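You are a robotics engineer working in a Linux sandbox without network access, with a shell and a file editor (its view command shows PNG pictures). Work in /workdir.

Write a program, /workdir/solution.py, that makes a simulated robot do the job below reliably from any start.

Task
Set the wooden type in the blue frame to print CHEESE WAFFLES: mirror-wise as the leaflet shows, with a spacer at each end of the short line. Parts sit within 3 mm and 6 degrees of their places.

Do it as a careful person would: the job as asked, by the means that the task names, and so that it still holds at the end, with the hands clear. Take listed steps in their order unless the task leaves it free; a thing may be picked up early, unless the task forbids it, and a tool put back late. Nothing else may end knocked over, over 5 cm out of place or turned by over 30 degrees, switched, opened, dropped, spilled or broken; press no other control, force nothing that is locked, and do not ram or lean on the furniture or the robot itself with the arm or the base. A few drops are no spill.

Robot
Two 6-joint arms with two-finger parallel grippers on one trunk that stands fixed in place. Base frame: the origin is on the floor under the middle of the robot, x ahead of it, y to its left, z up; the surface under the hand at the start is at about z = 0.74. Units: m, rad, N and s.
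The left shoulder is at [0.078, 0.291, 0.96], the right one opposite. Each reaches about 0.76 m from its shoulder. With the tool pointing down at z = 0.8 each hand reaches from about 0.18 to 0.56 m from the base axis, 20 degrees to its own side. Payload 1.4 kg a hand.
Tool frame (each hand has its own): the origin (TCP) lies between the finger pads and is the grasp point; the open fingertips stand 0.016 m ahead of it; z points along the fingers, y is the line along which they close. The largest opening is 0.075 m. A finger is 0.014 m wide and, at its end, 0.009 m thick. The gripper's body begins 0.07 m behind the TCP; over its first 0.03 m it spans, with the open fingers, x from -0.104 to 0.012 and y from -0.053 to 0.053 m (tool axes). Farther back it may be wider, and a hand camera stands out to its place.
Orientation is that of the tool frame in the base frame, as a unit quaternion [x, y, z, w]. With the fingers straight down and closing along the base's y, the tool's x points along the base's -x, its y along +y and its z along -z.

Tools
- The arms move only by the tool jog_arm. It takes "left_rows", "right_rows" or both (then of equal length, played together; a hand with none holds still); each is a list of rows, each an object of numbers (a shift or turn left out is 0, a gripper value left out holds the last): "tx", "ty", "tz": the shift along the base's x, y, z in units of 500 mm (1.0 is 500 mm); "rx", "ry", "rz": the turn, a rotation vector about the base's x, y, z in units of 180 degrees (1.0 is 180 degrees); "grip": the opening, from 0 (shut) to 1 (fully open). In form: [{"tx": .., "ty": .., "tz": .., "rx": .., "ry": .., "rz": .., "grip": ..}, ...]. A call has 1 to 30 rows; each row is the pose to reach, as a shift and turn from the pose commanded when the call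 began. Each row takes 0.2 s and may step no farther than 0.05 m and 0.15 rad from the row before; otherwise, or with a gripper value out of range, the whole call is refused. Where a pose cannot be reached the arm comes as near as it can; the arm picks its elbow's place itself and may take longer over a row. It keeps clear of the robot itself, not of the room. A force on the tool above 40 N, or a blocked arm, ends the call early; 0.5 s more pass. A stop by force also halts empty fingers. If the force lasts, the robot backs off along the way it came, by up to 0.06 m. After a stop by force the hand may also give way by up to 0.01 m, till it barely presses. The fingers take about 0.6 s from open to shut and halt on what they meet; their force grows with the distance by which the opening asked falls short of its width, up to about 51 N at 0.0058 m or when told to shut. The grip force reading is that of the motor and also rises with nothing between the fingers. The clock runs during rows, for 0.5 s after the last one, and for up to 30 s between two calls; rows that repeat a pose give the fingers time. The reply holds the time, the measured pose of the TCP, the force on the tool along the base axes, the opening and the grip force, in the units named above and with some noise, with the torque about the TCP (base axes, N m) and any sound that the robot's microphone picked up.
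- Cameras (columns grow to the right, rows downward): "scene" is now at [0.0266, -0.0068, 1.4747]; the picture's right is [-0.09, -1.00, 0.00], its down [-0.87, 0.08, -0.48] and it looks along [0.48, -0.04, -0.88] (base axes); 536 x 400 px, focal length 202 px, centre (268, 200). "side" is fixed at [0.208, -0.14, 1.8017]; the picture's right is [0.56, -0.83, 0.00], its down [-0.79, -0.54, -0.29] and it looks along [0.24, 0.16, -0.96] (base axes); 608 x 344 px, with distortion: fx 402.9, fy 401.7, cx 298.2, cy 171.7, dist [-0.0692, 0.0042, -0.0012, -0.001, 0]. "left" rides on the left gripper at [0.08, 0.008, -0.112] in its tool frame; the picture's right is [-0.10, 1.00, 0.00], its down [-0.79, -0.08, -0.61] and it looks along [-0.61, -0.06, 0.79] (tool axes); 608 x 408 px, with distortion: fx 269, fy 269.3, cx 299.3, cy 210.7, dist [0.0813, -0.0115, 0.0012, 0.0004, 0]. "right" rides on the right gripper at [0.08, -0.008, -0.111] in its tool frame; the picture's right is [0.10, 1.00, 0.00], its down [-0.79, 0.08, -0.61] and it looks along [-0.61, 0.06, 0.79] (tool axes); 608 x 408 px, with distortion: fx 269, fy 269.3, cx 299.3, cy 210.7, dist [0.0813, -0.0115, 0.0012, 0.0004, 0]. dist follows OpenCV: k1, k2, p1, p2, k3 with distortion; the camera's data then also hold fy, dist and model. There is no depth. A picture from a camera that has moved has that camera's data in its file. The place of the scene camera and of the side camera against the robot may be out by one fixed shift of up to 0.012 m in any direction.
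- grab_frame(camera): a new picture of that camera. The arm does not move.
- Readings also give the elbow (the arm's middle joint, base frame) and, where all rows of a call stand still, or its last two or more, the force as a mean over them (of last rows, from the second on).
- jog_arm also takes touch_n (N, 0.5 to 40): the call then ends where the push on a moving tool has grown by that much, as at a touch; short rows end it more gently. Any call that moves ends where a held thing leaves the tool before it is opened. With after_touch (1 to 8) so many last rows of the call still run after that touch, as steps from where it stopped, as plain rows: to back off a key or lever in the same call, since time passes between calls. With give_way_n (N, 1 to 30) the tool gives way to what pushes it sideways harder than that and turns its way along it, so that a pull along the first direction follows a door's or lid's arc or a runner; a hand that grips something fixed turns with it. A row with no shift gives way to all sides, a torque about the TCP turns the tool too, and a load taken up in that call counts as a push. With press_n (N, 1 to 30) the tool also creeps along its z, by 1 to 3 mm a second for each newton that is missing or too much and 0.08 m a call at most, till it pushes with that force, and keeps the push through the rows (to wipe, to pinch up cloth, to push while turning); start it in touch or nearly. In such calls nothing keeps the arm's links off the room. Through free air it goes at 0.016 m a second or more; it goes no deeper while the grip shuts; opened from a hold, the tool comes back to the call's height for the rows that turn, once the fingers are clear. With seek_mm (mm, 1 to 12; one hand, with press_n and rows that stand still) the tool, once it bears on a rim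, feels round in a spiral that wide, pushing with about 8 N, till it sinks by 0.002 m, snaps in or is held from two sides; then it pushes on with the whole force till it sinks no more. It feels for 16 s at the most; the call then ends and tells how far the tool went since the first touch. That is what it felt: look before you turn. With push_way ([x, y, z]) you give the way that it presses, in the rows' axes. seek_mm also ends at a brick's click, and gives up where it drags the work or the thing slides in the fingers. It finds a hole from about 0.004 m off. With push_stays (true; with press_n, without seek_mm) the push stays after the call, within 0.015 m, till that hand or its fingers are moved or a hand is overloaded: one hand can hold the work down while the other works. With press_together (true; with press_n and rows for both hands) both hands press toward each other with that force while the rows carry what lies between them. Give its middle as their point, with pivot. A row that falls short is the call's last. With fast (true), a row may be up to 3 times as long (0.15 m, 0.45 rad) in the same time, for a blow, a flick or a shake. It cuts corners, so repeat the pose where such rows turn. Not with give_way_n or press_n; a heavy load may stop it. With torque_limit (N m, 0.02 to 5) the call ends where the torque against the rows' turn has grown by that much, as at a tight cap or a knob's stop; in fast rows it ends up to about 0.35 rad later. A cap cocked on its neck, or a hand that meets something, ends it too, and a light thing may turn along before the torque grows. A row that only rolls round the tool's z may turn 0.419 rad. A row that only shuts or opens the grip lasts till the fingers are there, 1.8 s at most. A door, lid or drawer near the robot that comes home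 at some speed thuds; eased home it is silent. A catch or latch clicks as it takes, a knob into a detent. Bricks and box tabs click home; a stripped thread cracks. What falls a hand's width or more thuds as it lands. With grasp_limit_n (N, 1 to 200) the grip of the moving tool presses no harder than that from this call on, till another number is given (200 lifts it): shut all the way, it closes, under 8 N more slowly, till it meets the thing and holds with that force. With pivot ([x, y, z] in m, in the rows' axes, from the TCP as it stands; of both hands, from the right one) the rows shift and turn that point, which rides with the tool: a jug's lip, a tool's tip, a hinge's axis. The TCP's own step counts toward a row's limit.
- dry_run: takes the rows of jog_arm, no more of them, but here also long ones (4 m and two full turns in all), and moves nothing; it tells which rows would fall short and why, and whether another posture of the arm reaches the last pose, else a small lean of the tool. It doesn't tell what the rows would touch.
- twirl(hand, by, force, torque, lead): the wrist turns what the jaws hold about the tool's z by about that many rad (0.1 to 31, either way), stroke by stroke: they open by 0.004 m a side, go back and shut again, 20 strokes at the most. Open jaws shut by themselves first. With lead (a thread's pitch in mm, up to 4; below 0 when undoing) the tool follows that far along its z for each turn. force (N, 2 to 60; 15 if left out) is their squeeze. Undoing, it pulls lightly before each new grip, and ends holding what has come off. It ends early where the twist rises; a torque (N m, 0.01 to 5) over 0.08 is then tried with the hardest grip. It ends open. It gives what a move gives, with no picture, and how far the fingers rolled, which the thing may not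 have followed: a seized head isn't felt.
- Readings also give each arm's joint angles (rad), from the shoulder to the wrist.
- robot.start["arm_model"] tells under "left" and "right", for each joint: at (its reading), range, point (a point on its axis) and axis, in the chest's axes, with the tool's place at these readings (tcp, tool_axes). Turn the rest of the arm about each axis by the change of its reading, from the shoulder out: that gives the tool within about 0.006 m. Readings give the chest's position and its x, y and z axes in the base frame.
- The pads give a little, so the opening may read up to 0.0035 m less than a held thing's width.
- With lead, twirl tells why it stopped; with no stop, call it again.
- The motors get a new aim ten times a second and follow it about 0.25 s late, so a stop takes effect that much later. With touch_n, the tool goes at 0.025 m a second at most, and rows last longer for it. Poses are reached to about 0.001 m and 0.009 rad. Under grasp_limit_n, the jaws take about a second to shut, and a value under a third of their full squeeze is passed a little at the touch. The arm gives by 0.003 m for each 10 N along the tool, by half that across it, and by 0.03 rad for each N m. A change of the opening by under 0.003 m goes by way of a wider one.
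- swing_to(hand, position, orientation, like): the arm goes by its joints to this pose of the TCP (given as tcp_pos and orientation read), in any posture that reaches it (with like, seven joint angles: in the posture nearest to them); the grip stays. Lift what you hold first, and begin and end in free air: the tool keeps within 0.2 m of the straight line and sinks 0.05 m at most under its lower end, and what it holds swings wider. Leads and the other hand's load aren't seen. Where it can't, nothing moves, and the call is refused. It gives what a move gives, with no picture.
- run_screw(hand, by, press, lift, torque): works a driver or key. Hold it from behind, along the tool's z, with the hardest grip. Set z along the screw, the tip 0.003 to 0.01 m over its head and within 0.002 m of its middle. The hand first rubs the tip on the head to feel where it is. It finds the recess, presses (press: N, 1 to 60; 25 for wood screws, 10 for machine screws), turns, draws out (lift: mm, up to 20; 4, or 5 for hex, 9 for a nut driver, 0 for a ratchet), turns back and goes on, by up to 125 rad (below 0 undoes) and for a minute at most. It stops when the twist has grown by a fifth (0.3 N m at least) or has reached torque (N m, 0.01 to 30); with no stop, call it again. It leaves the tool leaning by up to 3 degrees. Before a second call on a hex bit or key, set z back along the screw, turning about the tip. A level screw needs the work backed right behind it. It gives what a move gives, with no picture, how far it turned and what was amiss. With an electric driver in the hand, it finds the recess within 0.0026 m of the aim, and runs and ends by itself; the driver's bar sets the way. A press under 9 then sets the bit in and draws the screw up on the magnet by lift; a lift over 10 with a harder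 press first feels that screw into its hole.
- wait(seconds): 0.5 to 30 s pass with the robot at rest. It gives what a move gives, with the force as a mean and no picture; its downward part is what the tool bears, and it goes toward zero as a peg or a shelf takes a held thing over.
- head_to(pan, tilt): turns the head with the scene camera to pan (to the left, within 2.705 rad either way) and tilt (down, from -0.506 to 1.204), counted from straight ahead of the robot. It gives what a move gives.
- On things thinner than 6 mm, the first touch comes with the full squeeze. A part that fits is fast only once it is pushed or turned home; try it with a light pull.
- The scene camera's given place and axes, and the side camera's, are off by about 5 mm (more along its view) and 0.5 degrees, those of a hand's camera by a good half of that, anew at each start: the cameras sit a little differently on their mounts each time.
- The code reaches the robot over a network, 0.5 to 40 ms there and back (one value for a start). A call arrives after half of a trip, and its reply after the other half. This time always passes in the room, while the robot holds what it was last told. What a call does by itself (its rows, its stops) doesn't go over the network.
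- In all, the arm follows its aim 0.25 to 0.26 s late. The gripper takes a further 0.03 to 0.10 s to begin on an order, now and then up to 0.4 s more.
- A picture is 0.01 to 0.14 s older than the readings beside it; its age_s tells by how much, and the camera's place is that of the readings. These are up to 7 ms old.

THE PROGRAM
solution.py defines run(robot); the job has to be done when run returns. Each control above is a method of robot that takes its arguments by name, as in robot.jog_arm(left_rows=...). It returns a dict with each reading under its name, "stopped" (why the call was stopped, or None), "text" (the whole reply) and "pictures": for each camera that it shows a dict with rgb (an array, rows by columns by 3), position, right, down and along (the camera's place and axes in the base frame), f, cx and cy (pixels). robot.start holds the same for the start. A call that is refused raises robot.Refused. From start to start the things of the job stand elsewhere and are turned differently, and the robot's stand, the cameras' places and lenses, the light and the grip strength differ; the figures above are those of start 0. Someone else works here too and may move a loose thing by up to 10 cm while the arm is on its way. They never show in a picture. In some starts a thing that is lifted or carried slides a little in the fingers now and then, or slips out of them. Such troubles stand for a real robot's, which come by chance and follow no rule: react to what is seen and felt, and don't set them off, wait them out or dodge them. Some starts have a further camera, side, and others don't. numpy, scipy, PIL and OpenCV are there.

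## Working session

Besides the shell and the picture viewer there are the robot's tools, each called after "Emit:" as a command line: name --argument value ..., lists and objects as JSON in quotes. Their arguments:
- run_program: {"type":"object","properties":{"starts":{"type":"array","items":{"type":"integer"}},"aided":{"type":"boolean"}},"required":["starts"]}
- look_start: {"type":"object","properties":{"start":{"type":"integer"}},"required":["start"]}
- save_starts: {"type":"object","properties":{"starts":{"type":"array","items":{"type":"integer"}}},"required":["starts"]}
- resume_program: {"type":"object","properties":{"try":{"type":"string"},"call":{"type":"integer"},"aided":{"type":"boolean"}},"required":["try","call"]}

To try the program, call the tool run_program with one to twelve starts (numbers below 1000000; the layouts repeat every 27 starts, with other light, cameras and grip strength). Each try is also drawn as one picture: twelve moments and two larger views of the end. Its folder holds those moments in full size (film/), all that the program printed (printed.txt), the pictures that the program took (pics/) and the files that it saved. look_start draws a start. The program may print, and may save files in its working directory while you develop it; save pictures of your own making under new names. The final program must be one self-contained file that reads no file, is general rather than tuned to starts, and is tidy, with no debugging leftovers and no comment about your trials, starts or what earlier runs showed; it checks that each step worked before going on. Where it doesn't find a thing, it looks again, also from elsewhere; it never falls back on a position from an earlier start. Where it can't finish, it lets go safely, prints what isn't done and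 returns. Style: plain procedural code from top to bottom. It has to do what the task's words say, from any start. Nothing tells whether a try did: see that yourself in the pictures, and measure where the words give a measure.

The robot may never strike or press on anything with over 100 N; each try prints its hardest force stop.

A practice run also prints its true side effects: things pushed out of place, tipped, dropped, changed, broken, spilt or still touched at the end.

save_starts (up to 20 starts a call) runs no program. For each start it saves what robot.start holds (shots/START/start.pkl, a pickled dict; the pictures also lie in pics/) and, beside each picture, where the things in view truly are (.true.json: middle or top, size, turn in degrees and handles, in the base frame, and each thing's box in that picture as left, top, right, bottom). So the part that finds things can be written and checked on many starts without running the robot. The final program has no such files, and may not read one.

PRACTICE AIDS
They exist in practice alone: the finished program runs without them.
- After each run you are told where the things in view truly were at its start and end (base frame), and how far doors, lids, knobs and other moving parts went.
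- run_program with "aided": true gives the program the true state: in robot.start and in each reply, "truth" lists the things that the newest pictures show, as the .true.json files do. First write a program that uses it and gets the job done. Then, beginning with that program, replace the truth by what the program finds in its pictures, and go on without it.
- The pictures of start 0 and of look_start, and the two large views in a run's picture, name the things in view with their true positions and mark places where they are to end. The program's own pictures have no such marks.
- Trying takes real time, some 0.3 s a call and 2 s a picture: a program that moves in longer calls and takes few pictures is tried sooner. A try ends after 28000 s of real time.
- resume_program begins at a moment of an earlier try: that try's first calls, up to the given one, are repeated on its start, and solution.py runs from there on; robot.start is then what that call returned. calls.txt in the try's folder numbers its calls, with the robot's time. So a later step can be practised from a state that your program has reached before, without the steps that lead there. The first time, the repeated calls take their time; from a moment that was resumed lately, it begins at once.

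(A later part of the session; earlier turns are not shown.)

```bash
cd /workdir; ls; cp -r src src_020 2>/dev/null; wc -l src/*
```

```text
build.py
bx.sh
exp
pics
runs
shots
solution.py
src
src_016
src_017
src_018
src_019
start0
view
  107 src/10_head.py
  171 src/20_arm.py
   79 src/30_room.py
  125 src/40_pic.py
  196 src/50_frame.py
  293 src/60_parts.py
   67 src/70_survey.py
  203 src/75_plan.py
  405 src/80_handle.py
   24 src/90_run.py
 1670 total
```

```bash
cd /workdir; cat src/10_head.py src/20_arm.py src/30_room.py
```

```text
"""Sets wooden type in the blue frame so that it prints CHEESE WAFFLES.

Poses are 4x4 matrices in the base frame. A part's axes: x across its width, y to
the head of its letter, z up, with the origin in the middle of its underside. The
frame's axes: x along the slots, y to the head of the page, origin on its top face.
"""
import functools
import itertools

import cv2
import numpy as np
from scipy.optimize import least_squares
from scipy.spatial.transform import Rotation

# The lines in the leaflet's order. Each is set from right to left; '_' is a spacer.
LINES = (("_CHEESE_", 0.027), ("WAFFLES", -0.027))

# Heights of the table, a tray's floor and the frame's top, and the sizes of things (m).
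TABLE, TRAY, RIM = 0.740, 0.745, 0.762
FRAME_HALF, SLOT_HALF, SLOT_DEPTH = (0.0942, 0.058), (0.0783, 0.0145), 0.010
BLOCK, SPACER, RELIEF = (0.022, 0.028, 0.022), (0.011, 0.028, 0.020), 0.0014
LEAFLET_HALF = 0.21

# An arm's build, and for each joint its range, give and friction (rad) and its stiffness (N m / rad).
UPPER, FORE, BEND, WRIST, HAND, OFFSET = 0.264, 0.252, 0.2415, 0.074, 0.166, 0.044
LOW = np.array([-2.5, -1.53, 0.45, -1.53, -1.53, -2.059])
HIGH = np.array([2.5, 2.05, 3.05, 1.53, 1.53, 2.059])
PARKED = np.array([0.0, -1.0, 2.0, 1.45, 0.0, 0.0])
BACKLASH = np.array([3.0, 1.5, 0.4, 1.2, 2.3, 1.3]) * 1e-3
FRICTION = np.array([[-7, -28, -17, -15, -16, -16], [7, 25, 14, 10, 15, 16]]) * 1e-3
SAG = np.array([0, 8, -16, 28, 0, 0]) * 1e-3
STIFFNESS = np.array([80, 80, 80, 10, 10, 10])
FULL_GAP, TIP = 0.075, 0.016
STILL = [(0, 0, 0, 0, 0, 0)]


# ---------------------------------------------------------------- geometry

def shift(x, y, z):
    pose = np.eye(4)
    pose[:3, 3] = x, y, z
    return pose


def turn(axis, angle):
    pose = np.eye(4)
    i, j = (axis + 1) % 3, (axis + 2) % 3
    pose[i, i] = pose[j, j] = np.cos(angle)
    pose[j, i], pose[i, j] = np.sin(angle), -np.sin(angle)
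    return pose


def twist(six):
    pose = shift(*six[:3])
    pose[:3, :3] = cv2.Rodrigues(np.array(six[3:], float))[0]
    return pose


def untwist(pose):
    return np.r_[pose[:3, 3], Rotation.from_matrix(pose[:3, :3]).as_rotvec()]


def inv(pose):
    return np.linalg.inv(pose)


def apply(pose, points):
    return np.asarray(points, float) @ pose[:3, :3].T + pose[:3, 3]


def step(to, start):
    """Shift and rotation vector, in base axes, that lead from one pose to another."""
    spin = Rotation.from_matrix(to[:3, :3] @ start[:3, :3].T).as_rotvec()
    return np.r_[to[:3, 3] - start[:3, 3], spin]


def blend(start, to, share):
    change = step(to, start) * share
    pose = twist(np.r_[0, 0, 0, change[3:]]) @ start
    pose[:3, 3] = start[:3, 3] + change[:3]
    return pose


def heading(pose):
    return np.arctan2(pose[1, 0], pose[0, 0])


def level(x, y, z, yaw):
    return shift(x, y, z) @ turn(2, yaw)


def levelled(pose, z):
    return level(*pose[:2, 3], z, heading(pose))


def apart(a, b):
    return np.linalg.norm(a[:2, 3] - b[:2, 3])


def outside(pose, half, points):
    """How far points lie outside a level rectangle; below zero inside it."""
    return (np.abs(apply(inv(pose), points)[..., :2]) - half).max(-1)


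def pointing_down(yaw, pitch=0.0, roll=0.0):
    return turn(2, yaw) @ np.diag([-1.0, 1, -1, 1]) @ turn(1, pitch) @ turn(0, roll)


# ---------------------------------------------------------------- the arms

def forward(side, q):
    """The tool's pose at these link angles; side is 1 for the left arm and -1 for the right."""
    return (shift(0.06, 0.3 * side, 0.96) @ turn(2, q[0]) @ shift(0.02, 0, 0) @ turn(1, q[1])
            @ shift(0, 0, UPPER) @ turn(1, q[2] - BEND) @ shift(0, 0, FORE) @ turn(1, q[3] + BEND)
            @ shift(0, 0, WRIST) @ turn(0, q[4]) @ shift(0, 0, HAND) @ turn(2, q[5])
            @ shift(OFFSET, 0, 0))


def inverse(side, poses):
    """The link angles, elbow up, that bring the tool to poses."""
    x, z = poses[..., :3, 0], poses[..., :3, 2]
    wrist = poses[..., :3, 3] - OFFSET * x - HAND * z - (0.06, 0.3 * side, 0.96)
    slew = np.arctan2(wrist[..., 1], wrist[..., 0])
    c, s = np.cos(slew), np.sin(slew)
    lean = np.arcsin(np.clip(s * z[..., 0] - c * z[..., 1], -1, 1))
    dip = np.arctan2(c * z[..., 0] + s * z[..., 1], z[..., 2]) % (2 * np.pi)
    out = np.hypot(wrist[..., 0], wrist[..., 1]) - 0.02 - WRIST * np.sin(dip)
    up = wrist[..., 2] - WRIST * np.cos(dip)
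    elbow = np.arccos(np.clip((out**2 + up**2 - UPPER**2 - FORE**2) / (2 * UPPER * FORE), -1, 1))
    shoulder = np.arctan2(out, up) - np.arctan2(FORE * np.sin(elbow), UPPER + FORE * np.cos(elbow))
    along, across = c * x[..., 0] + s * x[..., 1], c * x[..., 1] - s * x[..., 0]
    roll = np.arctan2(
        np.sin(lean) * (along * np.sin(dip) + x[..., 2] * np.cos(dip)) + across * np.cos(lean),
        along * np.cos(dip) - x[..., 2] * np.sin(dip))
    return np.stack([slew, shoulder, elbow + BEND, dip - shoulder - elbow - BEND, lean, roll], -1)


def motor_angles(reply, name, side):
    a = reply[name + "_joint angles"]
    return np.array([-side * a[0], a[1], a[3], a[4], -side * (a[5] - np.pi / 2), -side * a[6]])


def make_arm(robot, name, side):
    mount = (shift(0.0801, 0.0079 * side, -0.1113) @ turn(1, -0.6565) @ turn(0, 0.06 * side)
             @ turn(2, np.pi / 2 + 0.082 * side))
    return dict(name=name, side=side, mount=mount, offset=np.zeros(6), sag=SAG.copy(),
                lead=FRICTION.copy(), play=np.zeros(6), command=None, gap=FULL_GAP, squeeze=0.0,
                motors=motor_angles(robot.start, name, side), parked=False)


def bias(arm, q):
    """How far the links stand from their motors' readings: fixed offsets, and sag under weight."""
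    upper = q[..., 1]
    fore = upper + q[..., 2] - BEND
    dip = upper + q[..., 2] + q[..., 3]
    load = [0 * dip, np.sin(upper), np.sin(fore), np.sin(dip), np.sin(q[..., 4]) * np.cos(dip), 0 * dip]
    return arm["offset"] + arm["sag"] * np.stack(load, -1)


def links(arm):
    return arm["motors"] + arm["play"] + bias(arm, arm["motors"])


def tool_pose(arm):
    return forward(arm["side"], links(arm))


def joint_room(arm, q):
    motors = q - bias(arm, q)
    return np.minimum(np.minimum(motors - LOW, HIGH - motors).min(-1), q[..., 2] - LOW[2] + 0.05)


def take_readings(arm, reply):
    motors = motor_angles(reply, arm["name"], arm["side"])
    arm["play"] = np.clip(arm["play"] - (motors - arm["motors"]), -BACKLASH, BACKLASH)
    arm.update(motors=motors, gap=reply[arm["name"] + "_finger_gap"], squeeze=reply[arm["name"] + "_grasp_force"])


def jog(robot, arm, changes, gap=None, **options):
    """Plays rows, given as shifts and turns from the commanded pose; False if they were stopped or fell short."""
    scaled = np.array(changes) / (0.5, 0.5, 0.5, np.pi, np.pi, np.pi)
    rows = [dict(zip(("tx", "ty", "tz", "rx", "ry", "rz"), row)) for row in scaled.tolist()]
    if gap is not None:
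        rows = [dict(row, grip=min(1.0, gap / FULL_GAP)) for row in rows]
    try:
        reply = robot.jog_arm(**{arm["name"] + "_rows": rows}, **options)
    except robot.Refused:
        return False
    take_readings(arm, reply)
    note("SHORT", *[v for k, v in reply.items() if "out of reach" in k]) if any("out of reach" in k for k in reply) else 0
    return not (reply["stopped"] or any("out of reach" in key for key in reply))


def swing(robot, arm, motors):
    """A move to an absolute pose, after which the commanded pose is known."""
    pose = forward(arm["side"], np.clip(motors, LOW + 0.02, HIGH - 0.02))
    quaternion = Rotation.from_matrix(pose[:3, :3]).as_quat()
    try:
        reply = robot.swing_to(hand=arm["name"], position=pose[:3, 3].tolist(), orientation=quaternion.tolist())
    except robot.Refused:
        arm["command"] = forward(arm["side"], arm["motors"])
        return
    take_readings(arm, reply)
    arm["command"] = forward(arm["side"], arm["motors"]) if reply["stopped"] else pose


def regain(robot, arm):
    """After a move that was cut short: rise into free air and take both arms in hand again."""
    lift = np.clip(RIM + 0.075 - tool_pose(arm)[2, 3], 0, 0.07)
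    jog(robot, arm, [(0, 0, lift * k / 4, 0, 0, 0) for k in (1, 2, 3, 4, 4)])
    for each in (arm["other"], arm):
        swing(robot, each, each["motors"])
    jog(robot, arm, STILL)


def follow(robot, arm, path, gap=None, touching=False):
    """Runs through link angles, one set a row. Each motor is led ahead by its joint's friction
    and backlash; the lead is learnt from where the free moves come to rest."""
    side, start = arm["side"], links(arm)
    path = np.array(path)
    still = np.abs(path - start).max(0) < 0.0012
    way, poses = np.sign(path[-1] - start), []
    for before, q in zip(np.r_[[start], path], path):
        way = np.where(np.abs(q - before) > 3e-4, np.sign(q - before), way)
        moving = q - bias(arm, q) + way * BACKLASH + np.where(way > 0, arm["lead"][1], arm["lead"][0])
        aim = np.clip(np.where(still, arm["motors"] + arm["lead"].mean(0), moving), LOW + 0.004, HIGH - 0.004)
        poses.append(forward(side, aim))
    poses.append(poses[-1])
    arm["parked"], done = False, True
    for first in range(0, len(poses), 30):
        batch = poses[first:first + 30]
        strides = np.array([step(b, a) for a, b in zip([arm["command"]] + batch, batch)])
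        fast = (np.linalg.norm(strides.reshape(-1, 2, 3), axis=2) > (0.048, 0.145)).any()
        done = jog(robot, arm, [step(pose, arm["command"]) for pose in batch], gap, fast=bool(fast))
        arm["command"] = batch[-1]
        if not done:
            break
    if not done or (np.abs(step(forward(side, path[-1]), tool_pose(arm))) > (0.035,) * 3 + (0.15,) * 3).any():
        regain(robot, arm)
        return False
    if not touching and path[-1, 1] > PARKED[1] + 0.3 and np.abs(aim - arm["motors"]).max() < 0.07:
        for j in np.flatnonzero((path[-1] - path[max(0, len(path) - 6)]) * way > 0.008):
            lead = arm["lead"][int(way[j] > 0)]
            lead[j] += 0.4 * np.clip(aim[j] - arm["motors"][j] - lead[j], -0.02, 0.02)
    return True


def eased(rows):
    return (1 - np.cos(np.pi * np.arange(1, rows + 1) / rows)) / 2


def straight(arm, start, to, pace=0.015):
    """Link angles along a straight line of the tool."""
    change = step(to, start)
    rows = int(max(np.linalg.norm(change[:3]) / pace, np.linalg.norm(change[3:]) / (4.5 * pace))) + 2
    return list(inverse(arm["side"], np.array([blend(start, to, share) for share in eased(rows)])))


def go_straight(robot, arm, to, gap=None, touching=False, pace=0.015):
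    return follow(robot, arm, straight(arm, tool_pose(arm), to, pace), gap, touching)


def relax(robot, arm):
    """Takes back the aim to where the arm stands, so that it neither presses nor creeps."""
    return follow(robot, arm, [links(arm)], touching=True)


def pushing(arm, pose, force):
    """The aim at which the soft arm, when something holds it at a pose, pushes there with a force."""
    side, q = arm["side"], inverse(arm["side"], pose)
    tips = np.array([apply(forward(side, q + nudge), (0, 0, TIP)) for nudge in np.eye(7, 6, -1) * 1e-5])
    return forward(side, q + (tips[1:] - tips[0]) / 1e-5 @ force / STIFFNESS)


def set_gap(robot, arm, gap):
    if not jog(robot, arm, STILL, gap):
        regain(robot, arm)


# ---------------------------------------------------------------- keeping clear

# Balls (x, y, z, radius) in the tool frame that enclose the camera, the gripper's body and the wrist.
HAND_BALLS = np.array(
    [(0.085, y, -0.122, 0.028) for y in (-0.012, 0.012)] + [(0.04, 0, -0.13, 0.03)]
    + [(x, y, -0.087, 0.02) for x in (-0.087, -0.046, -0.005) for y in (-0.045, 0, 0.045)]
    + [(-0.044, 0, z, 0.042) for z in (-0.13, -0.18, -0.24)] + [(-0.03, 0, -0.045, 0.025)])


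def clearance(job, arm, poses):
    """The least distance of the hand, at each of these poses, from what stands in the room."""
    at = HAND_BALLS[:, :3] @ np.swapaxes(poses[..., :3, :3], -1, -2) + poses[..., None, :3, 3]
    x, y, z = np.moveaxis(at, -1, 0)
    behind, along, _ = np.moveaxis(apply(inv(job["leaflet"]), at), -1, 0)
    leaflet = np.maximum.reduce([0.34 * (z - TABLE) - 0.94 * behind, np.abs(along) - LEAFLET_HALF - 0.02,
                                 z - TABLE - 0.32])
    plate = np.maximum.reduce([x - 0.18, np.abs(y) - 0.42, np.abs(z - 0.9) - 0.03])
    other_hand = np.maximum.reduce([x - 0.24, y * arm["side"] + 0.22, 1.03 - z])
    roller = np.maximum(job["left"] - y, z - TABLE - 0.08)
    gaps = [z - TRAY - 0.005, y - job["wall"], leaflet, plate, other_hand, roller, job["left"] + 0.14 - y]
    low = z.min() < RIM + 0.06
    for pose, reach in standing(job) if low else ():
        gaps.append(np.maximum(np.hypot(x - pose[0, 3], y - pose[1, 3]) - reach, z - RIM - 0.013))
    return (np.minimum.reduce(gaps) - HAND_BALLS[:, 3]).min(-1)


def standing(job):
    """What stands on the table, as upright cylinders."""
    halves = [(job["frame"] @ shift(x, 0, 0), 0.075) for x in (-0.045, 0.045)]
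    return halves + [(part["pose"], 0.02) for part in job["parts"]]


def allowed(job, arm, poses, margin=0.006, room=0.05):
    q = inverse(arm["side"], poses)
    return (joint_room(arm, q) > room) & (clearance(job, arm, poses) > margin)


def sweep(arm, start, to):
    """A joint-space path that is raised wherever the tool would dip under its two ends."""
    side = arm["side"]
    first, last = forward(side, start), forward(side, to)
    rows = int(max(np.linalg.norm(step(last, first)[:3]) / 0.04, np.abs(to - start).max() / 0.16)) + 3
    path = []
    for share in eased(rows):
        q = start + (to - start) * share
        dip = min(first[2, 3], last[2, 3]) - forward(side, q)[2, 3]
        raised = inverse(side, shift(0, 0, max(dip, 0)) @ forward(side, q))
        path.append(raised if joint_room(arm, raised) > 0.02 else q)
    return path


def route(job, arm, to):
    """The most direct path through free air to these link angles."""
    start, routes = links(arm), []
    middle = (start + to) / 2
    drawn_in = [np.r_[q[0], -0.05, 1.6, 1.35, 0, q[5]] for q in (start, middle, to)]
    for stops in ([], drawn_in[1:2], drawn_in[::2]):
        ends = [start] + stops + [to]
        path = [q for a, b in zip(ends, ends[1:]) for q in sweep(arm, a, b)]
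        poses = np.array([forward(arm["side"], q) for q in [start] + path])
        gaps = clearance(job, arm, poses)
        worst = min(gaps.min() - min(gaps[0], gaps[-1], 0.015),
                    poses[:, 2, 3].min() - min(poses[0, 2, 3], poses[-1, 2, 3]))
        routes.append((min(worst + 0.005, 0), -len(routes), path))
    return max(routes)[2]


def go(robot, job, arm, pose, gap=None):
    """Takes a hand through free air to a pose; the other arm is parked first."""
    park(robot, job, arm["other"])
    return follow(robot, arm, route(job, arm, inverse(arm["side"], pose)), gap)


def park(robot, job, arm):
    for _ in range(3):
        if not arm["parked"]:
            arm["parked"] = follow(robot, arm, route(job, arm, PARKED + bias(arm, PARKED)))
    arm["parked"] = True
```

```bash
cd /workdir; cat src/75_plan.py src/90_run.py
```

```text
# ---------------------------------------------------------------- planning

GRIP_HEIGHT, CARRY, SPARE_GAP, SQUEEZE = 0.013, RIM + 0.035, 0.013, 40
LEAN, ASIDE = 0.28, 0.012
PAD = np.concatenate([np.linspace(FINGER[i], FINGER[j], 40) * (1, 0, 1) for i, j in ((2, 1), (3, 5))])


def make_places():
    """Each part's place in the frame, in the order of setting, packed against the right end of its slot."""
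    places = []
    for text, y in LINES:
        edge = SLOT_HALF[0]
        for index, kind in enumerate(text):
            width = SHAPES[kind]["size"][0]
            places.append(dict(kind=kind, pose=shift(edge - width / 2, y, -SLOT_DEPTH), line=text, index=index,
                               last=index == len(text) - 1, filled=False,
                               name=f"{'spacer' if kind == '_' else kind} (place {index + 1} of {text.strip('_')})"))
            edge -= width
    return places


def make_grip(kind, quarter, pitch, yaw=0.0, roll=0.0, short=0.0, beside=False):
    """A way to hold a part: the tool's pose in the part's axes, the width held, and how awkward it is.
    With a neighbour beside its place, the fingers are drawn away from the part's right face; at the
    end of the arm's reach they stop short of its middle."""
    size, axis, flat = SHAPES[kind]["size"], 1 - quarter % 2, pitch < -0.6
    facing = turn(2, quarter * np.pi / 2 + yaw)
    tool = facing @ pointing_down(0, pitch, roll)
    closing = np.abs(tool[:3, 1])
    skew, opening = np.arctan2(closing[1 - axis], closing[axis]), closing @ (*size[:2], 0.012) + SPARE_GAP
    lowest, highest = 0.005 + closing[2] * (opening / 2 + 0.003), size[2] - 0.007 - closing[2] * size[axis] / 2
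    height = np.median([lowest, highest, GRIP_HEIGHT - 0.004 * flat])
    pad = apply(tool, PAD)
    lift = height - pad[:, 2].min()
    pad = pad[pad[:, 2] + lift < BLOCK[2] + 0.001]
    middle = (pad.min(0) + pad.max(0)) / 2 + short * facing[:3, 0]
    shy = max(pad[:, 0].max() - middle[0] + 0.0018 - size[0] / 2, 0) * beside
    tool = shift(-middle[0] - shy, -middle[1], lift) @ tool
    hover = shift(0, 0, 0.05 if flat else 0.055 + 0.03 * max(-pitch - 0.3, 0)) @ tool @ shift(0, 0, -0.015 * flat)
    cost = (abs(pitch) * (0.7 if pitch < 0 else 1) + 2 * skew + 4 * skew**2 + 3.5 * abs(roll) + 60 * shy
            + 300 * max(lowest - highest, 0) + short * (100 + 600 * skew) + 0.1 * (quarter % 2))
    return dict(tool=tool, hover=hover, width=size[axis], axis=axis, flat=flat, opening=opening, cost=cost,
                leeway=0.004 if kind == "_" else 0.007)


@functools.lru_cache(None)
def fetching_grips(kind):
    """The grips with which a part can be taken from an awkward place to a better one."""
    yaws = np.arange(-4, 5) * 0.175
    stances = list(itertools.product(range(4), (0.3, 0, -0.2, -0.4, -0.55, -0.68, -0.78, -0.86, -0.93), yaws,
                                     (0, -0.16, 0.16, -0.32, 0.32)))
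    stances += itertools.product(range(4), (-0.86, -0.93), yaws, (0,), (0.005, 0.01, 0.015))
    return [make_grip(kind, *stance) for stance in stances]


def squared(held, axis):
    """A part's pose in the tool's axes once the pads have turned it square to them and centred it."""
    across = held[:3, axis] * np.sign(held[1, axis])
    spin = np.cross(across, (0, 1, 0)) / np.sinc(np.arccos(min(across[1], 1)) / np.pi)
    centre = apply(held, (0, 0, GRIP_HEIGHT + 0.004))
    return shift(*centre * (1, 0, 1)) @ twist(np.r_[0, 0, 0, spin]) @ shift(*-centre) @ held


def strain(job, arm, poses):
    """What it costs to bring the tool to poses: infinite out of reach, and rising near the joints' limits,
    with a stretched elbow, near obstacles, and where an attempt has failed."""
    q, cost = inverse(arm["side"], poses), np.full(poses.shape[:-2], np.inf)
    room = joint_room(arm, q)
    reached = room > 0.03
    if reached.any():
        gap = clearance(job, arm, poses[reached])
        cost[reached] = (3 * np.maximum(0.25 - room[reached], 0)
                         + np.interp(q[reached][:, 2], (0.5, 0.75, 1), (3, 0.5, 0))
                         + np.interp(gap, (-0.012, 0, 0.012), (4, 0.7, 0), left=np.inf))
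    for side, pose in job["failed"]:
        near = np.linalg.norm(poses[..., :3, 3] - pose[:3, 3], axis=-1) < 0.025
        alike = (poses[..., :3, :3] * pose[:3, :3]).sum((-1, -2)) > 1 + 2 * np.cos(0.25)
        cost += near * (0.15 + (0.2 + 0.5 * alike) * (side == arm["side"]))
    return cost


def crowding(job, poses, opening, own):
    """What it costs to lower the open fingers near other parts, the frame, the leaflet or a tray's outer wall."""
    outline = [(x, side * (opening / 2 + y), z) for side in (-1, 1) for y in (0, 0.009)
               for x, z in ((0.007, TIP), (0, TIP), (-0.007, TIP), (-0.016, 0.003))]
    points = np.array(outline) @ np.swapaxes(poses[..., :3, :3], -1, -2) + poses[..., None, :3, 3]
    boxes = [(job["frame"], FRAME_HALF), (job["leaflet"] @ shift(0.08, 0, 0), (0.07, LEAFLET_HALF))]
    boxes += [(part["pose"], np.array(SHAPES[part["kind"]]["size"][:2]) / 2)
              for part in job["parts"] if part is not own]
    gap = np.min([outside(*box, points) for box in boxes], (0, -1))
    low = points[..., 2].min(-1) < TABLE + GRIP_HEIGHT + 0.002
    for tray in job["trays"]:
        gap = np.where(low, np.minimum(gap, (outside(*tray, points).min(-1) - 0.005).clip(-0.002)), gap)
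    return 250 * np.maximum(0.004 - gap, 0)


def grip_cost(job, arm, grip, poses, own):
    """What it costs to pick up or put down a part that stands at these poses."""
    tools = poses @ grip["tool"]
    cost = np.maximum(strain(job, arm, tools), strain(job, arm, poses @ grip["hover"]))
    if np.isfinite(cost).any():
        cost[np.isfinite(cost)] += crowding(job, tools[np.isfinite(cost)], grip["opening"], own)
    return cost


def leaning(frame, place, wall, x, y, z, lean):
    """A part's pose over its place, leaning toward one wall of the slot. Its lowest edge lies x from
    its place along the slot, y beyond that wall and z above the rim."""
    return (frame @ place["pose"] @ shift(x, wall * (SLOT_HALF[1] + y), SLOT_DEPTH + z)
            @ turn(0, -wall * lean) @ shift(0, -wall * BLOCK[1] / 2, 0))


def entry_cost(job, arm, place, tool):
    """What it costs to set a part that is held in this way, and the wall toward which it had better lean."""
    costs = [(strain(job, arm, np.array([leaning(job["frame"], place, wall, 0, 0, z, lean) @ tool for z, lean in
                                         ((0.035, LEAN), (-0.004, LEAN), (-0.007, 0), (0.01, 0))])).max(), wall)
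             for wall in (1, -1)]
    return min(costs)


def setting_grips(job, place):
    """The arms and grips with which a part can be set in a place, each with its cost."""
    ways = []
    for arm, quarter, pitch in itertools.product(job["arms"], (0, 2), (-0.42, -0.28, -0.14, 0, 0.15, 0.3)):
        grip = make_grip(place["kind"], quarter, pitch, beside=place["index"] > 0)
        ways.append((grip["cost"] + 1.5 * entry_cost(job, arm, place, grip["tool"])[0], arm, grip))
    return [way for way in ways if np.isfinite(way[0])]


def ways_round(kind):
    return (0, np.pi) if kind in EITHER_WAY else (0,)


def free_spots(job, own):
    """Level places on the table or in a tray, well away from rims and from everything that stands there."""
    spots = job["frame"][:3, 3] + plane(np.arange(-0.07, 0.15, 0.015), np.arange(-0.36, 0.36, 0.015), 0).reshape(-1, 3)
    margins = [outside(job["frame"], FRAME_HALF, spots) - 0.005, -apply(inv(job["leaflet"]), spots)[:, 0] - 0.02]
    margins += [np.abs(outside(*tray, spots)) - 0.008 for tray in job["trays"]]
    margins += [np.linalg.norm(spots[:, :2] - part["pose"][:2, 3], axis=1) - 0.024
                for part in job["parts"] if part is not own]
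    margin = np.min(margins, 0)
    spots = [(*spot[:2], floor_under(job, spot)) for spot in spots[margin > 0.022]]
    return spots, 40 * np.maximum(0.036 - margin[margin > 0.022], 0)


def stopovers(job, place, own):
    """Poses on free spots, each with the cost of taking a part from there to its place."""
    spots, tightness = free_spots(job, own)
    yaws = np.radians(np.arange(0, 360, 15))
    poses = np.array([level(*spot, yaw) for spot in spots for yaw in yaws]).reshape(-1, 4, 4)
    onward = np.full(len(poses), np.inf)
    for (cost, arm, grip), yaw in itertools.product(sorted(setting_grips(job, place), key=lambda way: way[0])[:5],
                                                    ways_round(place["kind"])):
        onward = np.minimum(onward, cost + grip_cost(job, arm, grip, poses @ turn(2, yaw), own))
    return poses, onward + np.repeat(tightness, len(yaws))


def carrying(held, gap):
    """The grip in which a part is being held."""
    return dict(tool=inv(held), hover=shift(0, 0, 0.05) @ inv(held), opening=gap + SPARE_GAP)


def best_stopover(job, arm, grip, own, origin, poses, onward):
    """The best pose in which to put down a part that is held in this way, and its cost. Where none can be
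    reached, it is the pose from which the part came."""
    poses, onward = np.r_[[origin], poses], np.r_[30, np.minimum(onward, 20)]
    cost = grip_cost(job, arm, grip, poses, own) + onward + np.linalg.norm((poses - origin)[:, :3, 3], axis=1)
    return cost.min(), poses[cost.argmin()]


def fetching_plans(job, place, part):
    """Ways to take a part to a stopover, from which a new grip gets it to its place."""
    grips, plans = fetching_grips(place["kind"]), []
    poses, onward = stopovers(job, place, part)
    tools = part["pose"] @ np.array([grip["tool"] for grip in grips])
    for arm in job["arms"]:
        least = strain(job, arm, tools) + [grip["cost"] for grip in grips]
        costs = {i: grips[i]["cost"] + grip_cost(job, arm, grips[i], part["pose"][None], part)[0]
                 for i in np.argsort(least)[:60] if np.isfinite(least[i])}
        for i in sorted(costs, key=costs.get)[:4]:
            carried = carrying(squared(inv(grips[i]["tool"]), grips[i]["axis"]), grips[i]["width"])
            rest = best_stopover(job, arm, carried, part, part["pose"], poses, onward)[0]
            plans.append(dict(cost=0.8 + costs[i] + rest,
                              arm=arm, grip=grips[i], part=part, pose=part["pose"], direct=False))
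    return plans


def choose(job, place):
    """The cheapest way to get a fitting part to a place: at once, or by a stopover and a new grip."""
    def total(plan):
        return plan["cost"] + plan["part"]["doubt"]

    parts, plans = [part for part in job["parts"] if part["kind"] == place["kind"]], []
    for (cost, arm, grip), part, yaw in itertools.product(setting_grips(job, place), parts, ways_round(place["kind"])):
        pose = part["pose"] @ turn(2, yaw)
        plans.append(dict(cost=cost + grip_cost(job, arm, grip, pose[None], part)[0],
                          arm=arm, grip=grip, part=part, pose=pose, direct=True))
    for part in sorted(parts, key=lambda part: part["doubt"]):
        if min(map(total, plans), default=np.inf) > 1 + part["doubt"]:
            plans += fetching_plans(job, place, part)
    return min([plan for plan in plans if np.isfinite(plan["cost"])], key=total, default=None)


# ---------------------------------------------------------------- the job

def run(robot):
    arms = [make_arm(robot, "left", 1), make_arm(robot, "right", -1)]
    job = dict(arms=arms, parts=[], places=make_places(), failed=[], dice=np.random.default_rng(0))
    for arm, other in zip(arms, arms[::-1]):
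        swing(robot, arm, PARKED)
        arm.update(parked=True, other=other)
    if not any(see_room(robot, job, pan) for pan in (0, 0.3, -0.3)):
        print("Nothing is set: the frame and the leaflet were not found.")
        return
    if not any(calibrate(robot, job) for _ in range(2)):
        print("Nothing is set: the hands' cameras could not make out the frame.")
        return
    survey(robot, job)
    faulty = set_lines(robot, job)
    for arm in arms:
        park(robot, job, arm)
    if faulty:
        print("Not set, or not seen to sit right:", ", ".join(place["name"] for place in faulty))
    else:
        print("Both lines are set.")
```

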